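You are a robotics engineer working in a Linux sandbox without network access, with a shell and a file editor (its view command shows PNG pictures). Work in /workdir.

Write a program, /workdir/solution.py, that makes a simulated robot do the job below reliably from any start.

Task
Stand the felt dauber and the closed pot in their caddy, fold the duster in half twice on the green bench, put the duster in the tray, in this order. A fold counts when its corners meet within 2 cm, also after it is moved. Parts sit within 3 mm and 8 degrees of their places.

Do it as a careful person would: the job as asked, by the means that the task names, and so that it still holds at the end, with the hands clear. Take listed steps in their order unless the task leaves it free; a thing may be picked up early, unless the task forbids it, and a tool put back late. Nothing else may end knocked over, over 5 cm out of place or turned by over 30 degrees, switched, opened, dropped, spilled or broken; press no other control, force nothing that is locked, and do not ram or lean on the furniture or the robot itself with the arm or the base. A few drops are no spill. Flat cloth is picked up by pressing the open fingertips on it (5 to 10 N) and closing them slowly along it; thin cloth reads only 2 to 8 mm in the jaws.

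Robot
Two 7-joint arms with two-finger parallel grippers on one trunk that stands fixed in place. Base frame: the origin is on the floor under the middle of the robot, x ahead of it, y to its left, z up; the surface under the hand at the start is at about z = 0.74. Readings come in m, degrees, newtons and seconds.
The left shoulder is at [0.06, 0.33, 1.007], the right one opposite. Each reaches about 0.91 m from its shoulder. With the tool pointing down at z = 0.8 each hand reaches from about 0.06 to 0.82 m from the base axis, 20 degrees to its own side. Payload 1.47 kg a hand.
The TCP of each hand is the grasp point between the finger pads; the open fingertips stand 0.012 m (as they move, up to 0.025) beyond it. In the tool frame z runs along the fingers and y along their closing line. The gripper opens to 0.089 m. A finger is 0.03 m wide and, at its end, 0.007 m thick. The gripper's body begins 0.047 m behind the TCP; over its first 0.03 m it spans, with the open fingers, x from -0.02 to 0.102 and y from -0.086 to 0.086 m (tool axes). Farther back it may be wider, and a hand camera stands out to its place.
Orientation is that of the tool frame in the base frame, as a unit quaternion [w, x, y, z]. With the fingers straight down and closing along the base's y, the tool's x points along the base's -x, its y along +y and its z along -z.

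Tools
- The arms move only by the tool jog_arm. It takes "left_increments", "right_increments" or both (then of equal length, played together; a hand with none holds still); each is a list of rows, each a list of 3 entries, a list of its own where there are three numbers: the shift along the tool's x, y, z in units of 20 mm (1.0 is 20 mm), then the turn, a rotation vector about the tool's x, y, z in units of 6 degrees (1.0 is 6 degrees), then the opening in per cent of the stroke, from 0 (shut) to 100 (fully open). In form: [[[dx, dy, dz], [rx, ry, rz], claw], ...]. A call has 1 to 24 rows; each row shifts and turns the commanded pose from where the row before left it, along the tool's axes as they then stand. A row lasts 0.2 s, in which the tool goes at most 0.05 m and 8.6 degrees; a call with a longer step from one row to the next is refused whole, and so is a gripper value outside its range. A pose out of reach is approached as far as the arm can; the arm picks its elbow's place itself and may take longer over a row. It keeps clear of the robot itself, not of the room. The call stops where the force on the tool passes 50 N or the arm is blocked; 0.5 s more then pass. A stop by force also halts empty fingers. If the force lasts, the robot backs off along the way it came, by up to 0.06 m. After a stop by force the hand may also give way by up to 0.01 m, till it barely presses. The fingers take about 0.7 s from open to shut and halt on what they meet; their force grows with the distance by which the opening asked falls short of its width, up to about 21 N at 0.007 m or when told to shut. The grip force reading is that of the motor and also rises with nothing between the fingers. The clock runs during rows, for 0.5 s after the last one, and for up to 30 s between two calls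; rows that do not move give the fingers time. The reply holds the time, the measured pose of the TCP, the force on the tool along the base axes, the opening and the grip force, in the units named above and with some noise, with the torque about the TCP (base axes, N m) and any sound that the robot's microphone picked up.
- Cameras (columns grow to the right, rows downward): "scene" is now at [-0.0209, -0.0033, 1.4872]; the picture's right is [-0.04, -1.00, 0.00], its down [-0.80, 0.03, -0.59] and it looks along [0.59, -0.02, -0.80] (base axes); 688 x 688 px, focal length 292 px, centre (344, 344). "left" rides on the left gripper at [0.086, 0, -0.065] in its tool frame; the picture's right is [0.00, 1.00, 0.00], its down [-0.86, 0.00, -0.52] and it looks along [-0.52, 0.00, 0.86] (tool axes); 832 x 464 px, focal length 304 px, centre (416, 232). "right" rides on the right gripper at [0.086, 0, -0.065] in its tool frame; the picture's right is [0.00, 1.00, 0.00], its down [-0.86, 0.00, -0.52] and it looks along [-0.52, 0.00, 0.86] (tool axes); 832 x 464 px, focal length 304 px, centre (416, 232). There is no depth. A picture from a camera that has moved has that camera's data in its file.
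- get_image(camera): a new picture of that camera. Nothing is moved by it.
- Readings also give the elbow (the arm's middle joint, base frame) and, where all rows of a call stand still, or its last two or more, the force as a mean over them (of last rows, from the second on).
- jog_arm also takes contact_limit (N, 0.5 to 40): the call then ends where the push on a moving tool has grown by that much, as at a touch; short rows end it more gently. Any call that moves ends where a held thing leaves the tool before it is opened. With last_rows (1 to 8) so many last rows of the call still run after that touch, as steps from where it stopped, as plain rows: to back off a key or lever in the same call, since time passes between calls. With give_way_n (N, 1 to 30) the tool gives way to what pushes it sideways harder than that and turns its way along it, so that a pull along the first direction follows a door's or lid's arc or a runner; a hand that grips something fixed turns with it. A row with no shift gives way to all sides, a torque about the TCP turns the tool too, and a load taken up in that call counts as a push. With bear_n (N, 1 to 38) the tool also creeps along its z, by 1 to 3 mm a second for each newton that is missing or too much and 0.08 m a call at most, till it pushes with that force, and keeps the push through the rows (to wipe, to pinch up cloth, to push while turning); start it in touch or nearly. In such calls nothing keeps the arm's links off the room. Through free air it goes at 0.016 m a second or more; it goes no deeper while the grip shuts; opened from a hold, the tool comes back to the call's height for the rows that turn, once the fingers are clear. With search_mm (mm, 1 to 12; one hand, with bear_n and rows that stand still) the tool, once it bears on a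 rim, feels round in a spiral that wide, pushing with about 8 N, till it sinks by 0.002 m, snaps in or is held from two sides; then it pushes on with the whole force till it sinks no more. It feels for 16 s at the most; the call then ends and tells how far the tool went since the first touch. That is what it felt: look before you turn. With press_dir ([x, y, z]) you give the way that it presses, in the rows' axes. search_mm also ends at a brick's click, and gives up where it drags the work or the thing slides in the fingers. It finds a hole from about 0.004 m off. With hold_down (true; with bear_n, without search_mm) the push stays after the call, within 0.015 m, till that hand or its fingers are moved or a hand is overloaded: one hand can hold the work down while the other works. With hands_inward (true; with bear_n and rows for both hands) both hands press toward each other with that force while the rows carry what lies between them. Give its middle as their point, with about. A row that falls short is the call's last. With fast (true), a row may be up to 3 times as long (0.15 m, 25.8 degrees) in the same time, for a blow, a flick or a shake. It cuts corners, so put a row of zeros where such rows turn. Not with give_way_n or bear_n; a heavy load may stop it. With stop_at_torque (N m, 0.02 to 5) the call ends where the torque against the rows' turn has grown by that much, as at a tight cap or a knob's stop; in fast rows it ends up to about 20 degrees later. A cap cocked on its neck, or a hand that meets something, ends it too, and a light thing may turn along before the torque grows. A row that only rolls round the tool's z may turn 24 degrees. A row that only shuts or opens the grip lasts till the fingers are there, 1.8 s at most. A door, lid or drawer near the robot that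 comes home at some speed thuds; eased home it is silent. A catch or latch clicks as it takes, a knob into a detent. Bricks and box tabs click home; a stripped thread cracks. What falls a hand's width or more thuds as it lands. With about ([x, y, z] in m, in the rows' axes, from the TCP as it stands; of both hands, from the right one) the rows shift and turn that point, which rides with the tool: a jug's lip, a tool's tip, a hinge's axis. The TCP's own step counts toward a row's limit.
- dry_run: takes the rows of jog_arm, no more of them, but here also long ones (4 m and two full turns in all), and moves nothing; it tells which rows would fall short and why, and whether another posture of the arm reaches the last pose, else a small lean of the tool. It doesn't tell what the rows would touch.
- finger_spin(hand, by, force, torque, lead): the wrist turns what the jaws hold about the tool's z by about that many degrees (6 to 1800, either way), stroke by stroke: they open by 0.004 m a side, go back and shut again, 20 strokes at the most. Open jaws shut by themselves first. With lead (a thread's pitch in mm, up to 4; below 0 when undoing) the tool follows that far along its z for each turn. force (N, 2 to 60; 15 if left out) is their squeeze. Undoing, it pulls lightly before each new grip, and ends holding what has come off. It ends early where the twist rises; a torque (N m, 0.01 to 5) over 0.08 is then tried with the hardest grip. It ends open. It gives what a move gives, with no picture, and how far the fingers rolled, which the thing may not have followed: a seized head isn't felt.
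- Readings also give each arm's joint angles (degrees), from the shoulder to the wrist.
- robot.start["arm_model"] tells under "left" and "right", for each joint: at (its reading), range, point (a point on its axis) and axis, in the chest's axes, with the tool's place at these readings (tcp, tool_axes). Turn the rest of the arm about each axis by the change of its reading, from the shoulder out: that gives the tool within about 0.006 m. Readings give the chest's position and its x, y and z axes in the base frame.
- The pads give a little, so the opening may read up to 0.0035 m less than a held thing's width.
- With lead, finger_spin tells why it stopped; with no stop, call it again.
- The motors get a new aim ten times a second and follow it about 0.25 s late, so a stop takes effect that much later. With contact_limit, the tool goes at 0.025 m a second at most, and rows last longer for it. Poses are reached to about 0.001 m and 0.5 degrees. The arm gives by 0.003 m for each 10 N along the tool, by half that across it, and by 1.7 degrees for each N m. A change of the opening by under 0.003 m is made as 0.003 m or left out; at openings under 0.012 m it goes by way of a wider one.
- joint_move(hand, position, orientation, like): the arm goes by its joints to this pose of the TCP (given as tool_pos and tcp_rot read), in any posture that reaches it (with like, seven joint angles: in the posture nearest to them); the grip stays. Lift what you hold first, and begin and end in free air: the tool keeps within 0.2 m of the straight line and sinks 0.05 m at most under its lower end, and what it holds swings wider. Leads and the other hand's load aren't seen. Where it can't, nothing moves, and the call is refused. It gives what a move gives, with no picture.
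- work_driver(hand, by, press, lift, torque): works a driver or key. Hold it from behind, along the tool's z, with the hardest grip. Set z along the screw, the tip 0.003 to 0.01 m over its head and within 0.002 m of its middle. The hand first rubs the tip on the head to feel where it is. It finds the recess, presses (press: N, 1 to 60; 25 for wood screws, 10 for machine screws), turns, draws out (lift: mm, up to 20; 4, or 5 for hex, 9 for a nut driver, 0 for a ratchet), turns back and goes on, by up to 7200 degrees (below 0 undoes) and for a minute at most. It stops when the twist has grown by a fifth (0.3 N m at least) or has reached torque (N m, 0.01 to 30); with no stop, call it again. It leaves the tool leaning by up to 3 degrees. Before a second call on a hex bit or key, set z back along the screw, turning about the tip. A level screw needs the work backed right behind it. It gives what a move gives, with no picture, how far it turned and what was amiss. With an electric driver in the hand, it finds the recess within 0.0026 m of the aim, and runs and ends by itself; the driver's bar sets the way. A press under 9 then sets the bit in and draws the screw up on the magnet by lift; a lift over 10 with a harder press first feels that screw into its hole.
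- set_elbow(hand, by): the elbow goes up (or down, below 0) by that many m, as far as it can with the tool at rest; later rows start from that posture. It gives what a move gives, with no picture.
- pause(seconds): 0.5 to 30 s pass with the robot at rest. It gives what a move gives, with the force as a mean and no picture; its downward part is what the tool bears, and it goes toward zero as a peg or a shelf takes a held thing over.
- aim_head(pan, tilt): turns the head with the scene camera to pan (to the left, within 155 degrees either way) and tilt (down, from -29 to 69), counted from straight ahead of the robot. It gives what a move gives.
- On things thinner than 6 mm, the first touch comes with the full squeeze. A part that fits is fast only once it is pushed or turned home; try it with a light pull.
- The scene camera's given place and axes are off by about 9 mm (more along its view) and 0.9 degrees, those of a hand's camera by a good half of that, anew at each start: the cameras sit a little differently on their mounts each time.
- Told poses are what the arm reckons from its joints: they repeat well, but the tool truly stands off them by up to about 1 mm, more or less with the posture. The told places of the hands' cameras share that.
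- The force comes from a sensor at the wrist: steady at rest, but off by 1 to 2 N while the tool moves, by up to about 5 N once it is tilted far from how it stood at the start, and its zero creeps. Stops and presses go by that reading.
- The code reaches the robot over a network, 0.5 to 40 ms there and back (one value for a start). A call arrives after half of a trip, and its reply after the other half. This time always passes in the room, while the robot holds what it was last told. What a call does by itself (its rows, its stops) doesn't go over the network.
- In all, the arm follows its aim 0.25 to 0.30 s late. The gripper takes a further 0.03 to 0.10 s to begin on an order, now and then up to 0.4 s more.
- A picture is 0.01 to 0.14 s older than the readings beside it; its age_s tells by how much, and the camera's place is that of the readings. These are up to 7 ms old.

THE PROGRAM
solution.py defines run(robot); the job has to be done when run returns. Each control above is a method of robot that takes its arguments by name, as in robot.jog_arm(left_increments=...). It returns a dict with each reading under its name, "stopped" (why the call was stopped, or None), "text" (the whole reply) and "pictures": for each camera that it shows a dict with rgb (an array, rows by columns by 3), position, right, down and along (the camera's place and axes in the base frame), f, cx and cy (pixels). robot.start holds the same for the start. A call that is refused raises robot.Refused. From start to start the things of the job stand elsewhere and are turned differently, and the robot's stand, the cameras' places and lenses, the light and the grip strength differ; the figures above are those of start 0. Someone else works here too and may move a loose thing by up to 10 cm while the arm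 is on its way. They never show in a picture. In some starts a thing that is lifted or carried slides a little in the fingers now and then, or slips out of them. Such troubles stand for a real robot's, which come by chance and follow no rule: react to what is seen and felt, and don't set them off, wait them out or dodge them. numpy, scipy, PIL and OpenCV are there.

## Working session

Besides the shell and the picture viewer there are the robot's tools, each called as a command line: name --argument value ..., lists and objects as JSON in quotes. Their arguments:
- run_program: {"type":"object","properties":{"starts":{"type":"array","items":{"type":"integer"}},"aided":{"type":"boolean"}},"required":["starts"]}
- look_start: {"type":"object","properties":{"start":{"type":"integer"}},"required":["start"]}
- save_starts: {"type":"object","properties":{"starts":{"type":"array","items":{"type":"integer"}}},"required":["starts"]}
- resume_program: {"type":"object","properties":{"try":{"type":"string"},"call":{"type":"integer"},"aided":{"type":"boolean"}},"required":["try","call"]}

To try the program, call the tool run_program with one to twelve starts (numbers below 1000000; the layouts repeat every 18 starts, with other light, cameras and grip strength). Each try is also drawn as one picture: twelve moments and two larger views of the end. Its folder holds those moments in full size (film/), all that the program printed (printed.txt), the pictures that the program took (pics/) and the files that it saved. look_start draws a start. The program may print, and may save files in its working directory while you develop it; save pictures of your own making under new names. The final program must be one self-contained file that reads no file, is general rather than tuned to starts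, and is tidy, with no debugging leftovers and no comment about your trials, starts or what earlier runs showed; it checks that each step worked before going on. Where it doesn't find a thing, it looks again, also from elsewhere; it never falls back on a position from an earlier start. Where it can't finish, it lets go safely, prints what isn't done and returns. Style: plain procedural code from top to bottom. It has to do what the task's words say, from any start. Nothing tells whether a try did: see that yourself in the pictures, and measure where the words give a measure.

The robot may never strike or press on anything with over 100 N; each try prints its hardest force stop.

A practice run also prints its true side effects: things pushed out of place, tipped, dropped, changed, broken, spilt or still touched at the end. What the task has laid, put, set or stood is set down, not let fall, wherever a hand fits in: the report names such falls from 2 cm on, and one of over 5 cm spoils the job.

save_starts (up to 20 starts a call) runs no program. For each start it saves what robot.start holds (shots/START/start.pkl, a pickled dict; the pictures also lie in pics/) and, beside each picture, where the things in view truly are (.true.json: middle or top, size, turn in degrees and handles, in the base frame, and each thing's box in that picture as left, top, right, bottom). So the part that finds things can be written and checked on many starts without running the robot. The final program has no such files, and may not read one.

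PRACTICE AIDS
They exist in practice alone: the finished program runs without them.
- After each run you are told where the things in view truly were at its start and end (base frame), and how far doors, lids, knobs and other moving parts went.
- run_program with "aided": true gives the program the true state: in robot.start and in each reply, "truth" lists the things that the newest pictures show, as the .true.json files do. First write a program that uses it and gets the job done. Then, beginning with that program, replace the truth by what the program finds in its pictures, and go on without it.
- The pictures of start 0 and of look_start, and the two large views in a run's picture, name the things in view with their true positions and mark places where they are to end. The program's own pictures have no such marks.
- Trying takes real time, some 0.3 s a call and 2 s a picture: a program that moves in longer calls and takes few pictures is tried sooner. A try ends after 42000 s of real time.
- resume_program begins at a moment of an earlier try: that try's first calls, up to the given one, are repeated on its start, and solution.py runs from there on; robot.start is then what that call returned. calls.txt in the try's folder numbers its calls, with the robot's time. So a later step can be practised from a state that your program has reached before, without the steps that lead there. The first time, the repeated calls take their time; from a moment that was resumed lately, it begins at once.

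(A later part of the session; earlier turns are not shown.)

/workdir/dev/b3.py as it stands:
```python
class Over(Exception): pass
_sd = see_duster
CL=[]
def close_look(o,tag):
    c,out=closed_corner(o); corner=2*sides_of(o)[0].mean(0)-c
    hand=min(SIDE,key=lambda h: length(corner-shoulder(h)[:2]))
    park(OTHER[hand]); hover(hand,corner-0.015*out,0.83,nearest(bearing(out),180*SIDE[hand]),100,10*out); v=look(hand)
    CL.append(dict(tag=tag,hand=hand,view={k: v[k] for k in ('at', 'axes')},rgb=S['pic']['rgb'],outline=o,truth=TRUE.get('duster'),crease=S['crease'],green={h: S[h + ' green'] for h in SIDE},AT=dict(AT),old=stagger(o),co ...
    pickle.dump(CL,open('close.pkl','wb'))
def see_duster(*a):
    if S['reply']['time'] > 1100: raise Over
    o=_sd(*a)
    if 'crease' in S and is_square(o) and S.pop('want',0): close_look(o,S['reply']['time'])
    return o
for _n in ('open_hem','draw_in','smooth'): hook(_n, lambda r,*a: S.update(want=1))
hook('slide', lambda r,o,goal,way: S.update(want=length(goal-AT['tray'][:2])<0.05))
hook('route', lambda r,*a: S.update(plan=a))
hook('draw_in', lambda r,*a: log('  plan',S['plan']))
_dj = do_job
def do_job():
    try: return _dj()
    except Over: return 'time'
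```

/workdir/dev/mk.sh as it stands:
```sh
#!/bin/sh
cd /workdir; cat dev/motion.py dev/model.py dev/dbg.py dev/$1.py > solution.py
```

View /workdir/dev/v.jpg

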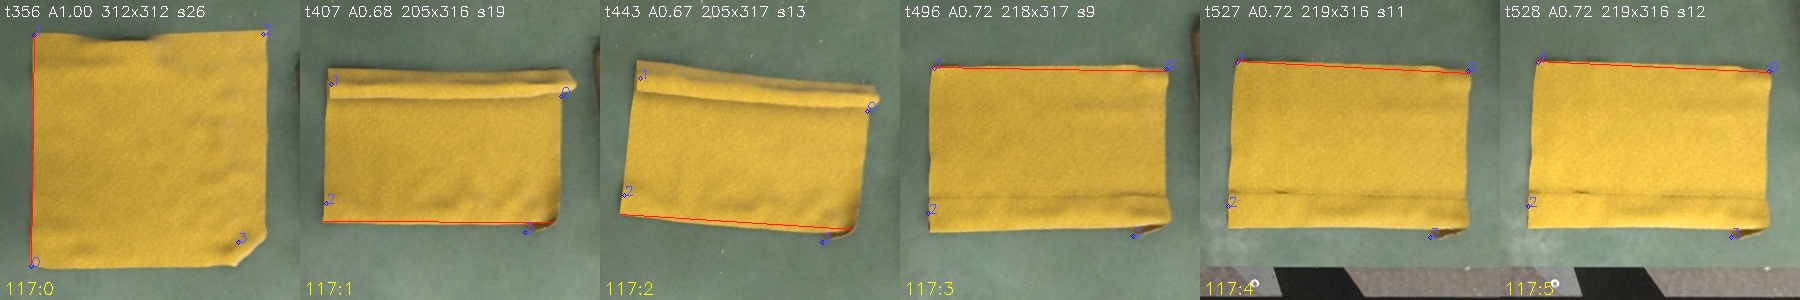

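```bash
cd /workdir/src; wc -l *.py; cat d_cloth.py
```

```text
  213 a_motion.py
  226 b_sight.py
  136 c_parts.py
  583 d_cloth.py
   54 e_main.py
   98 z_dev.py
 1310 total


# ---------------------------------------------------------------- seeing the duster

EDGE = 0.31   # the duster's side
BLUR = 0.004  # by how much cloth looks wider than it is


def area(outline):
    return np.sum(outline[:, 0] * np.roll(outline[:, 1], -1) - outline[:, 1] * np.roll(outline[:, 0], -1)) / 2


def cover(outline):
    return area(outline) / EDGE ** 2


def mark_out():
    """Finds the middle of the free patch of bench between its left edge and the rigid things."""
    near, left = S['corner']
    right = others()[:, 1].max() + 0.005
    S['patch'] = np.array([max(near + 0.025, 0.32) + EDGE / 2, min((left + right) / 2, right + 0.19, left - 0.165)])


def trace_duster(view, centre, z):
    """The duster's outline at height z, as points 1 mm apart that run anticlockwise, or None."""
    colour, grid = chart(view, view['colour'], centre, 0.35, z, 0.001)
    (near, left), x, y = S['corner'], grid[..., 0], grid[..., 1]
    green = (x > near + 0.01) & (y < left - 0.01) & (y > others()[:, 1].max() + 0.01)
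    yellow = np.where(green, colour[..., 0] - colour[..., 1] > 0.42, colour[..., 1] < -0.33) & (y < left + 0.06)
    yellow = cv2.morphologyEx(yellow.astype(np.uint8), cv2.MORPH_OPEN, np.ones((3, 3), np.uint8))
    contours = [c for c in cv2.findContours(yellow, cv2.RETR_EXTERNAL, cv2.CHAIN_APPROX_NONE)[0] if cv2.contourArea(c) > 5000]
    if not contours:
        return None
    columns, rows = max(contours, key=cv2.contourArea)[:, 0].T
    points = gaussian_filter1d(grid[rows, columns, :2], 1.5, axis=0, mode='wrap')
    run = np.r_[0, np.cumsum(length(np.diff(points, axis=0)))]
    points = np.stack([np.interp(np.arange(0, run[-1], 0.001), run, axis) for axis in points.T], 1)
    return points if area(points) > 0 else points[::-1]


def see_duster(centre, z=1.12):
    """Looks for the duster, first round centre, till all of it is in view. Its outline, or None."""
    spots = [S['patch'], AT['tray'][:2], AT['caddy'][:2]]
    for _ in range(5):
        hand = 'left' if centre[1] > S['patch'][1] - 0.15 else 'right'
        park(OTHER[hand])
        hover(hand, centre + [0, 0.4 * (z - 0.895)], z, 180 * SIDE[hand] + 90, 100)
        view = S['view'] = look(hand)
        outline = trace_duster(view, centre, BENCH + 0.002)
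        if outline is None:
            centre, spots, z = spots[0], spots[1:] + spots[:1], 1.12
            continue
        rows = project(view, np.c_[outline, np.full(len(outline), BENCH)])[:, 1]
        if 3 < rows.min() and rows.max() < 320:
            break
        centre, z = (outline.min(0) + outline.max(0)) / 2 + [0, 0.03 if rows.min() <= 3 else -0.03], 1.12
    return outline


def vertices(outline):
    """The outline's sharp points: their numbers, the angles there and the directions that halve them."""
    ahead, behind = (bearing((np.roll(outline, k, 0) - outline).T) for k in (-25, 25))
    angle = (behind - ahead) % 360
    sharp = np.flatnonzero((angle == minimum_filter1d(angle, 41, mode='wrap')) & (angle < 150))
    return [(i, angle[i], heading(ahead[i] + angle[i] / 2)) for i in sharp]


def cramped(spot):
    return length(others()[:, :2] - spot).min() < 0.035


def by_hand(a, b):
    """Two spots in the order left hand, right hand."""
    return (a, b) if heading(60) @ (a - b) > 0 else (b, a)


def nearer_hand(spot):
    return min(SIDE, key=lambda hand: length(spot - shoulder(hand)[:2]))


def strain(hand, spot, line=None):
    """By how many degrees the hand has to lean to reach a spot on the bench."""
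    return length(leaned(hand, pose_of(hand, spot, BENCH + TIP, 0, (0, 0)), line)[4:6])


def best_edge(outline, inward=None):
    """The two vertices, in anticlockwise order, that look most like the ends of one of the duster's edges, or None.

    If a direction is given, the duster has to lie on that side of the edge.
    """
    choices = [(12, None)]
    points = [v for v in vertices(outline) if not cramped(outline[v[0]] + 0.03 * v[2])]
    for a in points:
        for b in points:
            ends, chord = outline[[a[0], b[0]]], outline[b[0]] - outline[a[0]]
            if 0.17 < length(chord) < EDGE + 0.05 and (inward is None or left_of(unit(chord)) @ inward > 0.8):
                between = np.roll(outline, -a[0], 0)[:(b[0] - a[0]) % len(outline)]
                bulge = abs((between - ends[0]) @ left_of(unit(chord))).max()
                flaw = abs(length(chord) - EDGE) / 0.03 + (abs(a[1] - 92) + abs(b[1] - 92)) / 30 + bulge / 0.02
                flaw += sum(map(strain, SIDE, by_hand(*ends))) / 8 - 0.7 * left_of(unit(chord)) @ S['hem']
                flaw += 1.5 * sum(length(ends - tried).max() < 0.04 for tried in S['in vain'])
                choices.append((flaw, (a, b)))
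    return min(choices, key=lambda choice: choice[0])[1]


def sides_of(outline):
    """The middles of the four sides of a duster that lies as a rectangle, anticlockwise, and how far its outline strays from them."""
    box = cv2.boxPoints(cv2.minAreaRect((outline * 1000).astype(np.float32))).astype(float) / 1000
    box = box if area(box) > 0 else box[::-1]
    middles, stray = [], 0
    for a, b in zip(box, np.roll(box, -1, 0)):
        along, inward = (outline - (a + b) / 2) @ unit(b - a), (outline - a) @ left_of(unit(b - a))
        side = (abs(along) < length(b - a) / 2 - 0.02) & (inward < np.ptp(inward) / 2)
        middles.append((a + b) / 2 + np.median(inward[side]) * left_of(unit(b - a)))
        stray = max(stray, np.ptp(inward[side]))
    return np.array(middles), stray


def side_facing(outline, way):
    """The middle of the side that faces this way, and the direction from there into the duster."""
    middles = sides_of(outline)[0]
    side = np.argmax(middles @ way)
    return middles[side], unit(middles[side - 2] - middles[side])


def lies_as(outline, long, short, slack):
    """True if the outline is a rectangle of about these measures."""
    middles, stray = sides_of(outline)
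    measures = np.sort(length(middles[:2] - middles[2:])) - BLUR
    return stray < 2 * slack and (abs(measures - [short, long]) < slack).all()


def is_square(outline):
    """True if the duster lies folded twice, even if its layers have shifted."""
    return outline is not None and lies_as(outline, EDGE / 2 + 0.012, EDGE / 2, 0.018)


def stagger(outline):
    """How far the top layer's edges show inside the outline at the open corner: at the side opposite the last crease and at the other."""
    sides = [side_facing(outline, way) for way in (-S['crease'], left_of(S['crease']))]
    corner = sides[0][0] + sides[1][0] - sides_of(outline)[0].mean(0)
    depth, run = np.meshgrid(np.arange(0, 0.05, 0.0005), np.arange(0, 0.03, 0.001), indexing='ij')
    light, found = S['view']['colour'] @ np.float32([0.5, 0, 1]), []
    for (_, inward), (_, along) in (sides, sides[::-1]):
        step = 0
        for slant in np.linspace(-0.25, 0.25, 11):
            spots = corner + (depth + slant * run)[..., None] * inward + (run + 0.006)[..., None] * along
            pixels = project(S['view'], np.dstack([spots, np.full(depth.shape, BENCH + 0.008)]))
            patch = cv2.remap(light.astype(np.float32), pixels.astype(np.float32), None, cv2.INTER_LINEAR)
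            step = np.maximum(step, np.median(gaussian_filter1d(patch, 1, 0, 1) - gaussian_filter1d(patch, 8, 0, 1), 1))
        edges = np.flatnonzero((step > 0.0075) & (-step == minimum_filter1d(-step, 13)))
        found.append(depth[edges.max(initial=0), 0])
    return np.array(found)


# ---------------------------------------------------------------- touching the duster

def has_cloth(hand):
    return 0.0008 <= width(hand) < 0.03


def share(gap):
    return gap / STROKE * 100


def tips_at(hand, spot, height, lean=(0, 0), yaw=None, grip=None):
    """The pose that has the shut fingertips at this height over a spot."""
    pose = pose_of(hand, spot, BENCH + height + TIP, yaw, lean, grip)
    pose[:3] = np.r_[spot, BENCH + height] - TIP * frame(leaned(hand, pose))[:, 2]
    return leaned(hand, pose)


def straddle(hand, spot, along, gap):
    """Brings the fingers over a spot, level with each other and a gap apart along a direction."""
    park(OTHER[hand])
    yaw = nearest(bearing(along) + 90, 180 * SIDE[hand], 180)
    return hover(hand, spot, 0.85, yaw, share(gap), leaned(hand, pose_of(hand, spot, 0.86, yaw, (0, 0)), left_of(along))[4:6])


def touch(hands):
    """Lowers the fingertips till they touch. Gives the loads that were felt just before."""
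    travel({hand: [pose_of(hand, z=BENCH + 0.055)] for hand in hands}, rest=2)
    idle = [load(hand) for hand in hands]
    for hand in hands:
        move(hand, z=BENCH + 0.008, step=0.005, contact_limit=3)
    return idle


def pinch(hands, force=8):
    """Presses the open fingertips on the cloth and closes them along it, again where they stay empty. True if each hand has it."""
    start = {hand: pose_of(hand, z=BENCH + 0.055) for hand in hands}
    for _ in range(2):
        travel({hand: [pose_of(hand, z=BENCH + 0.055), start[hand]] for hand in hands})
        touch(hands)
        play({hand: [pose_of(hand, grip=AIM[hand][6] * part) for part in np.r_[1, 1, 1, np.linspace(1, 0, 8), 0, 0]] for hand in hands}, bear_n=force)
        hands = [hand for hand in hands if not has_cloth(hand)]
        if not hands:
            return True
        force = 10
    return False


def pinch_edge(hand, edge, inward, depth):
    """Pins all layers with one finger and pushes their edge up to it with the other. True if the hand has them."""
    span, tilt = depth + 0.007, 1.5
    if not straddle(hand, edge + inward * (depth - span / 2), inward, span):
        return False
    roll = AIM[hand][4:6].copy()
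    move(hand, lean=roll + tilt * inward)
    idle = touch([hand])[0]
    for _ in range(3):
        play({hand: [pose_of(hand, lean=roll + tilt * inward)] * 5}, bear_n=10)
        force, torque = load(hand) - idle
        uneven = -(torque[:2] @ left_of(inward) + 0.02 * force[:2] @ inward) / max(force[2], 5) / (span + 0.007) - 0.15
        if abs(uneven) < 0.15:
            break
        tilt += 1.6 * np.clip(uneven, -0.5, 0.5)
    pinned = AIM[hand][:2] + inward * span / 2
    play({hand: [pose_of(hand, pinned - inward * gap / 2, lean=roll + tilt * span / max(gap, 0.03) * inward, grip=share(gap))
                 for gap in np.r_[np.linspace(span, 0, 9)[1:], 0, 0]]}, bear_n=10)
    return has_cloth(hand) or release([hand])


def brush(hand, pinned, way):
    """Pins the cloth with one finger and strokes it with the other, which opens what is folded back on top."""
    if straddle(hand, pinned + 0.003 * way, way, 0.006):
        touch([hand])
        play({hand: [AIM[hand]] * 4}, bear_n=8)
        start = AIM[hand].copy()
        for gaps in (np.linspace(0.006, 0.084, 14), (0.084, 0.084)):
            if play({hand: [pose_of(hand, start[:2] + (gap / 2 - 0.003) * way, grip=share(gap)) for gap in gaps]}, bear_n=8):
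                break
    rise(hand, 0.86)


def release(hands, opening=30):
    """Opens the fingers where they are and lifts them clear."""
    travel({hand: [pose_of(hand, grip=opening)] for hand in hands}, rest=1)
    for hand in hands:
        rise(hand, 0.86)


def drape(hand, end, way):
    """Lowers cloth that hangs from one hand along a slope, so that it trails behind the hand, and lets go."""
    steps = ((-0.2, AIM[hand][2]), (-0.12, min(AIM[hand][2], 0.92)), (0, BENCH + 0.035))
    for _ in range(2):
        if travel({hand: [leaned(hand, pose_of(hand, end + s * way, z, lean=(0, 0))) for s, z in steps]}, 0.025) or not has_cloth(hand):
            break
    release([hand])
    S['hem'] = np.zeros(2)


def abandon():
    """After a grip is lost: lays down on the patch what a hand still holds."""
    keeper = next((hand for hand in SIDE if has_cloth(hand) and AIM[hand][2] > 0.8), None)
    release([hand for hand in SIDE if hand != keeper])
    if keeper:
        park(OTHER[keeper])
        drape(keeper, S['patch'] - [0.11, 0], heading(180))


def pair_turn():
    return nearest(bearing(AIM['left'] - AIM['right']), 60)


def hover_pair(a, b, opening):
    """Brings the hands over two spots, with their fingers closing across the line between them. True if they got there."""
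    a, b = by_hand(a, b)
    turn, leans = nearest(bearing(a - b), 60), []
    for hand, spot in zip(SIDE, (a, b)):
        lean = leaned(hand, pose_of(hand, spot, 0.85, 0, (0, 0)), heading(turn))[4:6]
        leans.append(lean if length(lean) < 20 else (0, 0))
    return (hover('left', a, 0.85, turn + 180, opening, leans[0]) and hover('right', b - [0, 0.15], 0.85, turn - 180, opening)
            and hover('right', b, 0.85, AIM['right'][3], lean=leans[1]))


def carry_pair(steps, span=None, step=0.025, lean=(0, 0), **options):
    """Moves both hands as one through steps of (middle, z, turn, opening); a z of None keeps the height. True if they got through."""
    span, now = span or length((AIM['left'] - AIM['right'])[:2]), pair_turn()
    return travel({hand: [leaned(hand, pose_of(hand, middle + side * span / 2 * heading(turn), z, AIM[hand][3] + turn - now, lean, grip))
                          for middle, z, turn, grip in steps] for hand, side in SIDE.items()}, step, **options)


def lift_pair(first, spot, z):
    """Lifts the cloth to the first height, then on to z over a spot, with the hands side by side."""
    middle, turn = (AIM['left'] + AIM['right'])[:2] / 2, pair_turn()
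    steps = [(middle + t * (spot - middle), first + (z - first) * min(1.5 * t, 1), turn + t * (90 - turn), 0) for t in np.linspace(0, 1, 7)]
    return carry_pair(steps + steps[-1:] * 3) and all(map(has_cloth, SIDE))


def stretch():
    """Draws the hands apart till the cloth between them is taut. The span to go on with, or None if a hand has lost it."""
    travel({hand: [pose_of(hand, (AIM[hand][0], S['patch'][1] + side * 0.2))] for hand, side in SIDE.items()}, 0.005, contact_limit=2.5)
    return length((pos('left') - pos('right'))[:2]) - 0.007 if all(map(has_cloth, SIDE)) else None


# ---------------------------------------------------------------- spreading the duster

def shake_out(outline):
    """Lifts the duster by a single layer, so that it falls open, and lays it on the patch."""
    points = sorted(vertices(outline), key=lambda v: v[1])
    spots = [outline[i] + (0.03 if angle < 70 else 0.055) * halving for i, angle, halving in points]
    spots = sorted([spot for spot in spots if not cramped(spot)] or [outline.mean(0)],
                   key=lambda spot: sum(length(spot - tried).min() < 0.03 for tried in S['in vain']))[:3]
    for spot in spots:
        S['in vain'].append(np.array([spot]))
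        hand = nearer_hand(spot)
        if straddle(hand, spot, left_of(unit(spot - shoulder(hand)[:2])), 0.04) and pinch([hand], 6) and (width(hand) < 0.005 or spot is spots[-1]):
            rise(hand, 1.15)
            return drape(hand, S['patch'] - [0.11, 0], heading(180))
        release([hand])


def spread(outline, a, b, top_only, over):
    """Takes the duster by two vertices, stretches it in the air and draws it down on the patch, turned over if that is asked.

    The edge that was held lands pointing forward, with a pleat behind it.
    """
    inward = left_of(unit(outline[b[0]] - outline[a[0]]))
    deep, opening, force = (0.013, 45, 6) if top_only else (0.005, 55, 8) if cover(outline) < 0.5 else (0.026, 45, 8)
    if not (hover_pair(*[outline[i] + 0.029 * halving + deep * inward for i, _, halving in (a, b)], opening) and pinch(SIDE, force)):
        return release(SIDE)
    way = heading(0 if (inward @ left_of(heading(pair_turn())) > 0) != over else 180)
    end = np.array([0.615 if way[0] > 0 else np.clip(S['corner'][0] + 0.15, 0.44, 0.48), S['patch'][1]])
    span = lift_pair(0.82, end - 0.26 * way, 1.06) and stretch()
    slope, landing = ([(end + s * way, z, 90, 0) for s, z in steps] for steps in (
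        ((-0.27, 1.04), (-0.24, 0.99), (-0.12, 0.895)), ((-0.01, 0.815), (0.008, 0.81), (0, 0.774))))
    if not (span and carry_pair(slope, span) and carry_pair(landing, span, 0.018, 25 * way)):
        return abandon()
    for _ in range(2):
        if carry_pair([(end + s * way, z, 90, 25) for s, z in ((0, 0.775), (0, 0.775), (0, 0.775), (-0.025, 0.825))], span, 0.02, 25 * way):
            break
    release(SIDE, 25)
    S['hem'] = way


def tug(outline, way):
    """Slides the duster by the very edge that faces this way, which draws out pleats, and a hem under the opposite edge."""
    middle, inward = side_facing(outline, way)
    along, depth = (outline - middle) @ left_of(inward), (outline - middle) @ inward
    spots = [middle + aside * left_of(inward) + (0.005 + depth[(abs(along - aside) < 0.012) & (depth < 0.1)].max(initial=-0.02)) * inward
             for aside in (-0.1, 0.1)]
    middle = np.mean(spots, 0)
    end = np.array([np.clip(middle[0] + 0.13 * way[0], max(S['corner'][0] + 0.015, 0.3), 0.76), S['patch'][1]])
    if (end - middle) @ way > 0.02 and hover_pair(*spots, 0):
        touch(SIDE)
        carry_pair([(middle, None, pair_turn(), 0)] * 2 + [(end, None, 90, 0)], step=0.018, bear_n=3)
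        release(SIDE, 0)


# ---------------------------------------------------------------- folding the duster

def fold_sheet(outline):
    """Lifts the flat duster along a middle line, so that the halves hang together, and lays it down as a strip."""
    middles = sides_of(outline)[0]
    lines = [by_hand(a + 0.018 * unit(b - a), b + 0.018 * unit(a - b)) for a, b in zip(middles[:2], middles[2:])]
    line = min(lines, key=lambda ends: sum(map(strain, SIDE, ends)) - 6 * abs(unit(ends[0] - ends[1])[0]))
    if not (hover_pair(*line, 50) and pinch(SIDE)):
        return release(SIDE)
    way = heading(180)
    end = S['patch'] + 0.14 * way
    span = lift_pair(0.925, end - 0.28 * way, 0.925) and stretch()
    slope = ((-0.27, 0.905), (-0.17, 0.88), (-0.12, 0.85), (-0.06, 0.8), (-0.02, 0.775), (0, 0.772))
    if not (span and carry_pair([(end + s * way, z, 90, 0) for s, z in slope], span, 0.02)):
        return abandon()
    for _ in range(2):
        if carry_pair([(end + s * way, z, 90, 20) for s, z in ((0, 0.772), (0, 0.776), (0.04, 0.782), (0.04, 0.86))], step=0.02):
            break
    S['hem'] = np.zeros(2)


def fold_strip(outline):
    """Takes both layers at the strip's right end and carries them over in an arc to its left end."""
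    middles = sides_of(outline)[0]
    start, goal = sorted(middles[np.argmax(length(middles[:2] - middles[2:]))::2], key=lambda middle: middle[1])
    way, depth = unit(goal - start), 0.06
    S['crease'] = -way
    if not pinch_edge('left', start, way, depth):
        return
    radius = (length(goal - start) - 0.012) / 2 - depth
    way = unit(way - 0.018 * left_of(way))
    arc = [(radius * (1 - np.cos(a)), radius * np.sin(a), np.interp(a, [1.05, 2.6], [0, 30]), 0) for a in np.radians(np.r_[15:151:15, 162, 172])]
    off = [(2 * radius, 0.014, 30, 25)] * 3 + [(2 * radius + 0.025, 0.053, 30, 25), (2 * radius + 0.025, 0.078, 0, 25)]
    arc, off = ([tips_at('left', start + (depth + s) * way, height + 0.002, -lean * way, grip=grip) for s, height, lean, grip in steps] for steps in (arc, off))
    if travel({'left': arc}, 0.02) and not travel({'left': off}, 0.02):
        travel({'left': off[2:]}, 0.02)
    release(['left'])


def open_hem(outline):
    """Brushes out the open side of the folded duster, which the grip has bent back."""
    edge, inward = side_facing(outline, -S['crease'])
    for aside, depth in ((0, 0.095), (0.05, 0.087)):
        brush('left', edge + aside * left_of(inward) + depth * inward, -inward)


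def is_neat(outline):
    return is_square(outline) and length(stagger(outline)) < 0.026


def ears(outline):
    """The corners of the open duster that are turned in: where each belongs and the direction in which it should point."""
    middles = sides_of(outline)[0]
    corners = middles + np.roll(middles, 1, 0) - middles.mean(0)
    ways = [unit(corner - middles.mean(0)) for corner in corners]
    return [(corner, way) for corner, way in zip(corners, ways) if ((outline - corner) @ way).max() < -0.012]


def is_flat(outline):
    return cover(outline) > 0.975 and lies_as(outline, EDGE, EDGE, 0.011) and not ears(outline)


def lay_flat(outline):
    """Works on the duster till it lies flat and open. Its outline, or None.

    A corner that stays tucked under is brought to the top by turning the duster over, and is brushed out there.
    """
    S['hem'], S['in vain'], tugs, fails, stuck = np.zeros(2), [], 0, 0, 0
    for _ in range(70):
        if outline is None or is_flat(outline):
            return outline
        before, edge = outline, best_edge(outline)
        nearly = not tugs and cover(outline) > 0.9
        stuck += nearly
        if tugs and cover(outline) > (0.74 if tugs == 3 else 0.84):
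            tug(outline, S['hem'] if tugs % 2 else -S['hem'])
            outline, tugs = see_duster(S['patch']), tugs - 1
        elif nearly and stuck % 4 == 3:
            for corner, way in ears(outline):
                brush(nearer_hand(corner), corner - 0.095 * way, way)
            outline = see_duster(S['patch'])
        elif edge and fails < 3 and from_tray(outline) > 0.14:
            spread(outline, *edge, top_only=fails > 0 and cover(outline) < 0.6, over=nearly and stuck % 4 == 2)
            outline, tugs = see_duster(S['patch']), 3 * S['hem'].any()
            if outline is not None:
                fails = fails + 1 if cover(outline) < min(cover(before) + 0.1, 0.74) else 0
                if length(outline.mean(0) - before.mean(0)) < 0.02:
                    S['in vain'].append(before[[edge[0][0], edge[1][0]]])
        else:
            shake_out(outline)
            outline, tugs, fails = see_duster(S['patch']), 0, 0
    return None


def fold_duster():
    """Spreads the duster and folds it twice, starting over where a step has gone wrong. Its outline when folded, or None."""
    outline = see_duster(S['patch'])
    for _ in range(8):
        outline = lay_flat(outline)
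        if outline is None:
            break
        fold_sheet(outline)
        outline = see_duster(S['patch'])
        for _ in range(2):
            if outline is not None and lies_as(outline, EDGE, EDGE / 2, 0.008):
                fold_strip(outline)
                outline = see_duster(S['patch'] + [-0.06, 0.08], 0.97)
                if is_square(outline):
                    open_hem(outline)
                    outline = see_duster(outline.mean(0), 0.97)
                    if is_neat(outline):
                        return outline
    return None


# ---------------------------------------------------------------- the duster into the tray

def route(side, turn):
    """A way into the tray for the folded duster, closed corner first: the places of its middle and the directions of its diagonal.

    It follows one of the tray's diagonals, but starts out turned by so many degrees from it.
    """
    ways = heading(nearest(AT['tray'][3], -90, 90) + side * (45 - np.linspace(turn, min(turn, 12), 9))).T
    left_to_go = np.interp(turn, (0, 20), (0.29, 0.268)) / 8 * (np.cumsum(ways[::-1], 0)[::-1] - ways[-1])
    return AT['tray'][:2] - left_to_go + 0.035 * (ways - ways[-1]), ways


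def toil(plan):
    """How poor a route is: for its turn, for being hard to reach and for passing close to the caddy."""
    middles, ways = route(*plan)
    flanks = np.vstack([middles + aside * left_of(ways.T).T for aside in (-0.112, -0.08, 0.08, 0.112)])
    room = min(length(flanks - AT[name][:2]).min() for name in ('lid', 'dauber'))
    grips = middles + 0.062 * ways
    leans = [strain('right', grips[0], left_of(ways[0])) - 18, strain('right', grips[3]) - 27, min(strain(hand, middles[0]) for hand in SIDE) - 16]
    return plan[1] + 8 * np.maximum(leans, 0).sum() + 4000 * max(0.035 - room, 0)


def slide(outline, goal, way):
    """Slides the folded duster to a goal under the fingertips, turning its last crease to face this way."""
    middle, turn = sides_of(outline)[0].mean(0), nearest(bearing(way) - bearing(-side_facing(outline, S['crease'])[1]), 0)
    hand = min(SIDE, key=lambda hand: strain(hand, middle) + strain(hand, goal))
    if straddle(hand, middle, heading(bearing(goal - shoulder(hand)[:2]) + 90 - turn), 0.05):
        touch([hand])
        travel({hand: [AIM[hand]] * 2 + [leaned(hand, pose_of(hand, goal, yaw=AIM[hand][3] + turn, lean=(0, 0)))]}, 0.018, bear_n=5)
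        S['crease'] = way
    rise(hand, 0.86)


def closed_corner(outline):
    """The corner where the two creases meet, and the direction in which it points."""
    outward = -unit(side_facing(outline, S['crease'])[1] + side_facing(outline, -left_of(S['crease']))[1])
    middle = sides_of(outline)[0].mean(0)
    return middle + outward * ((outline - middle) @ outward).max(), outward


def draw_in(outline, middles, ways):
    """Takes the folded duster by its closed corner, where all layers hang together, and draws it low over the rim."""
    corner, outward = closed_corner(outline)
    if not pinch_edge('right', corner, -outward, 0.05):
        return
    fading = np.linspace(1, 0, len(ways))
    spots = middles + 0.068 * ways
    spots += fading[:, None] * (AIM['right'][:2] - spots[0])
    yaws = AIM['right'][3] + nearest(bearing(ways.T) - bearing(outward), 0)
    yaws += fading * (AIM['right'][3] - yaws[0])
    heights = np.interp(length(spots - spots[-1]), [0, 0.04, 0.1], [0.022, 0.045, 0.06])
    travel({'right': [tips_at('right', spots[0], 0.02)] + [tips_at('right', spot, height, yaw=yaw) for spot, height, yaw in zip(spots, heights, yaws)]}, 0.015)
    if length(AIM['right'][:2] - spots[-1]) < 0.02:
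        for s, height in ((0.008, 0.022), (0.01, 0.036), (0.035, 0.045)):
            travel({'right': [tips_at('right', spots[-1] + s * ways[-1], height, grip=40)]}, 0.015, rest=2)
    release(['right'], 40)
    S['crease'] = heading(bearing(ways[-1]) + 45)


def smooth(outline, crease, other):
    """Pins a crease with one finger and strokes the top layer out with the other, on the half that is far from the other crease."""
    edge, inward = side_facing(outline, crease)
    pinned = edge + 0.015 * inward - 0.03 * other
    back = np.clip((edge - AT['tray'][:2]) @ inward + 0.085, 0, 0.015)
    if straddle('right', pinned + 0.009 * inward, inward, 0.058):
        travel({'right': [pose_of('right', z=BENCH + 0.06), pose_of('right', pinned + 0.029 * inward, BENCH + 0.035)]}, 0.012)
        move('right', z=BENCH + 0.008, step=0.005, contact_limit=3)
        play({'right': [AIM['right']] * 3}, bear_n=10)
        play({'right': [pose_of('right', pinned + (0.029 + part * (0.012 - back)) * inward, grip=share(0.058 + part * 0.024))
                        for part in np.r_[np.linspace(0, 1, 6), 1]]}, bear_n=10)
    rise('right', 0.86)


def from_tray(outline):
    """How far the duster reaches from the tray's middle toward any of its walls."""
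    return abs((outline - AT['tray'][:2]) @ heading(AT['tray'][3] + np.array([0, 90]))).max()


def see_both(centre):
    """Looks at the duster and finds the tray anew. The duster's outline, or None."""
    outline = see_duster(centre, 0.97)
    tray = find(S['view'], 'tray', AT['tray'], 0.05)
    if tray is None:
        survey(['tray'])
    else:
        AT['tray'] = tray
    return outline


def lay_in_tray(outline):
    """Brings the folded duster into the tray. True if it is seen to lie there with its corners together."""
    plan = min(((side, turn) for turn in range(0, 81, 4) for side in (-1, 1)), key=toil)
    for _ in range(10):
        if outline is None or not 0.2 < cover(outline) < 0.33:
            return False
        middles, ways = route(*plan)
        middle, outward = sides_of(outline)[0].mean(0), closed_corner(outline)[1]
        if from_tray(outline) < 0.1:
            break
        if length(middle - middles[-1]) < 0.045:
            slide(outline, middles[-1], heading(nearest(AT['tray'][3], bearing(S['crease']), 90)))
            outline = see_both(middles[-1])
        elif length(middle - middles[-1]) < 0.2 or length(middle - middles[0]) < 0.012 and outward @ ways[0] > 0.99:
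            draw_in(outline, middles, ways)
            outline = see_both(middles[-1])
        else:
            slide(outline, middles[0], heading(bearing(ways[0]) + 45))
            outline = see_both(middles[0])
    creases = [S['crease'], -left_of(S['crease'])]
    for strokes in range(4):
        if not is_square(outline) or from_tray(outline) > 0.115:
            return False
        if strokes == 3 or length(stagger(outline)) < 0.016:
            break
        worse = np.argmax(stagger(outline))
        smooth(outline, creases[worse], creases[1 - worse])
        outline = see_both(AT['tray'][:2])
    return length(stagger(outline)) < 0.022
```

```bash
cd /workdir/src; cat e_main.py z_dev.py; cat ../dev/b3.py; cat mk.sh
```

```text
# ---------------------------------------------------------------- the job

def begin(robot):
    S.update(robot=robot, reply=robot.start, model=robot.start['arm_model'], chest=np.array(robot.start['chest position']))
    AT.clear()
    for hand, side in SIDE.items():
        picture = robot.start['pictures'][hand]['rgb']
        S[hand + ' mount'], S[hand + ' green'] = find_mount(picture), bench_colour(picture)
        yaw = bearing(pos(hand) - shoulder(hand)) + side * (robot.start[hand + '_joint angles'][6] + 170)
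        AIM[hand] = np.array([0, 0, 0, yaw, 0, 0, 100.])
        AIM[hand] = measured(hand)


def do_job():
    """Does the steps in their order. Gives what is not done, or None."""
    hover('left', (0.42, 0.42), 1.08, 270)
    S['corner'] = find_bench(look('left'))
    if not survey(['caddy', 'dauber', 'pot', 'lid', 'tray']):
        return 'nothing is put away, since the caddy, the tray or one of the parts was not found'
    for name in ('dauber', 'pot', 'lid'):
        if not stow(name):
            return f'the {name} is not in its place, and the steps after that are left'
    for _ in range(4):
        survey(['tray'])
        mark_out()
        outline = fold_duster()
        if outline is None:
            return 'the duster is not folded and not in the tray'
        if lay_in_tray(outline):
            return next((f'the {name} has left its place' for name in ('dauber', 'lid') if not stow(name)), None)
    return 'the duster does not lie folded in the tray'


def set_down(hand):
    """Lowers what the hand still holds till it bears, and lets go."""
    AIM[hand] = measured(hand)
    if 0.0008 < width(hand) < 0.06 and S['reply'][hand + '_grip_force'] > 3:
        move(hand, z=BENCH + TIP + 0.005, grip=0, step=0.005, contact_limit=4)
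    release([hand], 100)


def run(robot):
    begin(robot)
    try:
        left_over = do_job()
    except robot.Refused as refusal:
        left_over = f'the job was broken off, since the robot refused a move ({refusal})'
        for hand in SIDE:
            set_down(hand)
    for hand in SIDE:
        park(hand)
    print(f'Not done: {left_over}.' if left_over else 'Done.')


# ================= development hooks
import functools, builtins, traceback, time
LOG = open('log.txt', 'w')
def log(*a): builtins.print('t%.0f' % S['reply']['time'] if 'reply' in S else '', *a, file=LOG, flush=True)
TN = {'dauber': 'felt dauber', 'lying dauber': 'felt dauber', 'pot': 'turned pot', 'lid': 'turned lid'}
TRUE = {}
def _upd(r):
    t = r.get('truth')
    if isinstance(t, dict): t = t.get('things', t)
    for x in t or []: TRUE[x['name']] = x
def mm(v): return '(' + ' '.join('%.0f' % (1000 * x) for x in v) + ')'
def tpos(name):
    t = TRUE.get(TN.get(name, name))
    return None if t is None else np.array((t.get('centre') or t['top'])[:2])
def tstate(name):
    t = TRUE.get(TN.get(name, name))
    return '' if t is None or 'foot_top_z' not in t else '%s foot %.1f tilt %s' % (mm(t['centre'][:2]), t['foot_top_z'][0] * 1000, t['tilt'])
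def gaps():
    t = TRUE.get('duster')
    if t is None: return ''
    C = np.array(t['own_corners']); d = lambda i, j: np.linalg.norm(C[i] - C[j]) * 1000
    g = sorted([d(0, 1), d(2, 3), d(0, 3), d(1, 2), d(0, 2), d(1, 3)])
    return 'gap %s top %.0f ' % ('%.0f' % g[-1] if g[-1] < 100 else '%.0f,%.0f' % tuple(g[:2]), t['top_z'] * 1000 - 740) + ''.join(mm(c - [0, 0, 0.74]) for c in C)
class Spy:
    def __init__(self, r): self.r = r; self.start = r.start; self.Refused = r.Refused; _upd(r.start)
    def __getattr__(self, k):
        f = getattr(self.r, k)
        def g(**kw):
            try: r = f(**kw)
            except self.Refused as e: log('  REFUSED', k, str(e)[:150]); raise
            _upd(r)
            if kw.get('bear_n') == 10 and len(kw.get('left_increments') or kw['right_increments']) == 10: S['wlog'] = min(r['left_grip_width'], r['right_grip_width'])
            if k == 'get_image': S['pic'] = r['pictures'][kw['camera']]
            if r.get('stopped') and 'as much as was asked' not in r['stopped']: log('  STOP', k, r['stopped'][:160])
            if 'out of reach' in r.get('text', ''): log('  SHORT', [l[-90:] for l in r['text'].split('\n') if 'out of reach' in l][:1], {h: AIM[h].round(2).tolist() for h in SIDE if h + '_increments' in kw})
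            if 'search_mm' in kw: log('  SEARCH from', [mm(pos(h)) for h in SIDE if h + '_increments' in kw])
            return r
        return g
def hook(name, after):
    if name not in globals(): return
    f = globals()[name]
    @functools.wraps(f)
    def g(*a, **k):
        r = f(*a, **k)
        try: after(r, *a, **k)
        except Exception: log('hook', name, traceback.format_exc()[-300:])
        return r
    globals()[name] = g
def _find(r, view, name, *a, **k):
    t = tpos(name)
    log(' find', name, None if r is None else '%s %.0f sc%.2f err%s' % (mm(r[:2]), r[3], match(view, name, r), mm(r[:2] - t) if t is not None else ''), tstate(name) if r is None or (t is not None and length(r[:2] - t) > 0.004) else '')
hook('find', _find)
hook('swing', lambda r, h, p: r or log('  NOSWING', h, p.round(2).tolist()))
for _n in ('pick', 'carry', 'insert', 'seated'):
    hook(_n, lambda r, h, name, *a, _n=_n: log(_n, h, name, r, mm(pos(h)), 'w%.1f' % (width(h) * 1000), 'F', np.round(S['reply'][h + '_force']).tolist(), tstate(name)))
hook('stow', lambda r, name: log('STOW', name, r))
hook('find_bench', lambda r, v: log('bench', mm(r), mm(np.array(TRUE['green bench']['top'][:2]) + [-0.34, 0.64]) if 'green bench' in TRUE else ''))
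import pickle
DBG = []; DATA = []
def tile(im, tag):
    cv2.putText(im, str(tag), (4, 16), 0, 0.5, (255, 255, 255), 1)
    DBG.append(im)
    r = DBG + [np.zeros_like(im)] * (-len(DBG) % 6)
    cv2.imwrite('dbg.jpg', np.vstack([np.hstack(r[k:k + 6]) for k in range(0, len(r), 6)]))
def _trace(r, view, centre, z):
    if r is None: return log(' trace None')
    c = (r.min(0) + r.max(0)) / 2; half = 0.2 if np.ptp(r, axis=0).max() > 0.22 else 0.125; cell = half / 150
    im = np.ascontiguousarray(chart(view, S['pic']['rgb'], c, half, z, cell)[0][:300, :300][::-1, ::-1, ::-1])
    px = lambda p: tuple(int(round(v)) for v in (299 - (p[:2] - c + half) / cell)[::-1])
    t = TRUE.get('duster')
    for k, q in enumerate(np.array(t['own_corners']) if t else []):
        cv2.circle(im, px(q), 2, (255, 0, 0), 1); cv2.putText(im, str(k), px(q), 0, 0.45, (255, 60, 60), 1)
    S.setdefault('in vain', []); S.setdefault('hem', np.zeros(2)); e = best_edge(r)
    if e: cv2.line(im, px(r[e[0][0]]), px(r[e[1][0]]), (0, 0, 255), 1)
    m, stray = sides_of(r)
    txt = 'A%.2f %.0fx%.0f s%.0f' % (area(r) / EDGE ** 2, *(1000 * np.sort(length(m[:2] - m[2:]))), 1000 * stray)
    if 'crease' in S and is_square(r): txt += ' st%.0f,%.0f' % tuple(1000 * stagger(r))
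    tile(im, 't%.0f ' % S['reply']['time'] + txt); log('T', txt, gaps() if area(r) < 0.06 and stray < 0.04 else '')
    DATA.append(dict(view={k: view[k] for k in ('at', 'axes')}, rgb=S['pic']['rgb'], outline=r, truth=t, time=S['reply']['time'], green={h: S[h + ' green'] for h in SIDE}, AT=dict(AT), corner=S['corner'], AIM=dict(AIM), S={k: v for k, v in S.items() if k not in ('robot', 'reply', 'pic', 'view')}))
    pickle.dump(DATA, open('data.pkl', 'wb'))
hook('trace_duster', _trace)
def state(): return ' | '.join('%s w%.1f' % (mm(pos(h)), width(h) * 1000) for h in SIDE)
hook('pinch_edge', lambda r, h, *a: log(' pinch_edge', bool(r), 'd%.0f w%.1f>%.1f' % (1000 * a[2], 1000 * S.get('wlog', 0), 1000 * width(h)), gaps().split(' top')[0]))
hook('pinch', lambda r, hands, *a: (r and len(hands) == 2) or log(' pinch', r, [round(1000 * width(h), 1) for h in hands]))
for _n in ('lift_pair', 'hover_pair', 'straddle', 'abandon', 'drape'):
    hook(_n, lambda r, *a, _n=_n, **k: r or log(' ' + _n, r, state()))
def mark(tag): log('   ', tag, gaps().split('top')[-1])
hook('stretch', lambda r: log('  span', r and round(r * 1000), [round(width(h) * 1000, 1) for h in SIDE]))
for _n in ('spread', 'tug', 'shake_out', 'fold_sheet', 'fold_strip', 'open_hem', 'brush', 'slide', 'draw_in', 'smooth', 'lay_in_tray', 'do_job'):
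    hook(_n, lambda r, *a, _n=_n, **k: log(_n.upper(), '' if r is None else r, gaps().split(' top')[0] if _n in ('open_hem','brush') else k.get('over') and 'OVER' or ''))
hook('drag', lambda r, *a: log('DRAG'))
hook('mark_out', lambda r: log('patch', mm(S['patch']), mm(S['corner'])))
_run = run
def run(robot):
    try: _run(Spy(robot))
    except Exception: log(traceback.format_exc()); raise
_sd = see_duster
CL=[]
def close_look(o,tag):
    c,out=closed_corner(o); corner=2*sides_of(o)[0].mean(0)-c
    hand=min(SIDE,key=lambda h: length(corner-shoulder(h)[:2]))
    park(OTHER[hand]); hover(hand,corner-0.015*out,0.83,nearest(bearing(out),180*SIDE[hand]),100,10*out); v=look(hand)
    CL.append(dict(tag=tag,hand=hand,view={k: v[k] for k in ('at', 'axes')},rgb=S['pic']['rgb'],outline=o,truth=TRUE.get('duster'),crease=S['crease'],green={h: S[h + ' green'] for h in SIDE},AT=dict(AT),old=stagger(o),corner=S['corner']))
    pickle.dump(CL,open('close.pkl','wb'))
def see_duster(*a):
    if S['reply']['time'] > 1100: raise Over
    o=_sd(*a)
    if 'crease' in S and is_square(o) and S.pop('want',0): close_look(o,S['reply']['time'])
    return o
for _n in ('open_hem','draw_in','smooth'): hook(_n, lambda r,*a: S.update(want=1))
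hook('slide', lambda r,o,goal,way: S.update(want=length(goal-AT['tray'][:2])<0.05))
hook('route', lambda r,*a: S.update(plan=a))
hook('draw_in', lambda r,*a: log('  plan',S['plan']))
_dj = do_job
def do_job():
    try: return _dj()
    except Over: return 'time'
#!/bin/sh
cd /workdir/src
if [ "$1" = final ]; then cat [a-e]_*.py > ../solution.py; else cat [a-e]_*.py z_*.py $1 > ../solution.py; fi
python3 -m pyflakes ../solution.py 2>/dev/null || python3 -m py_compile ../solution.py
```

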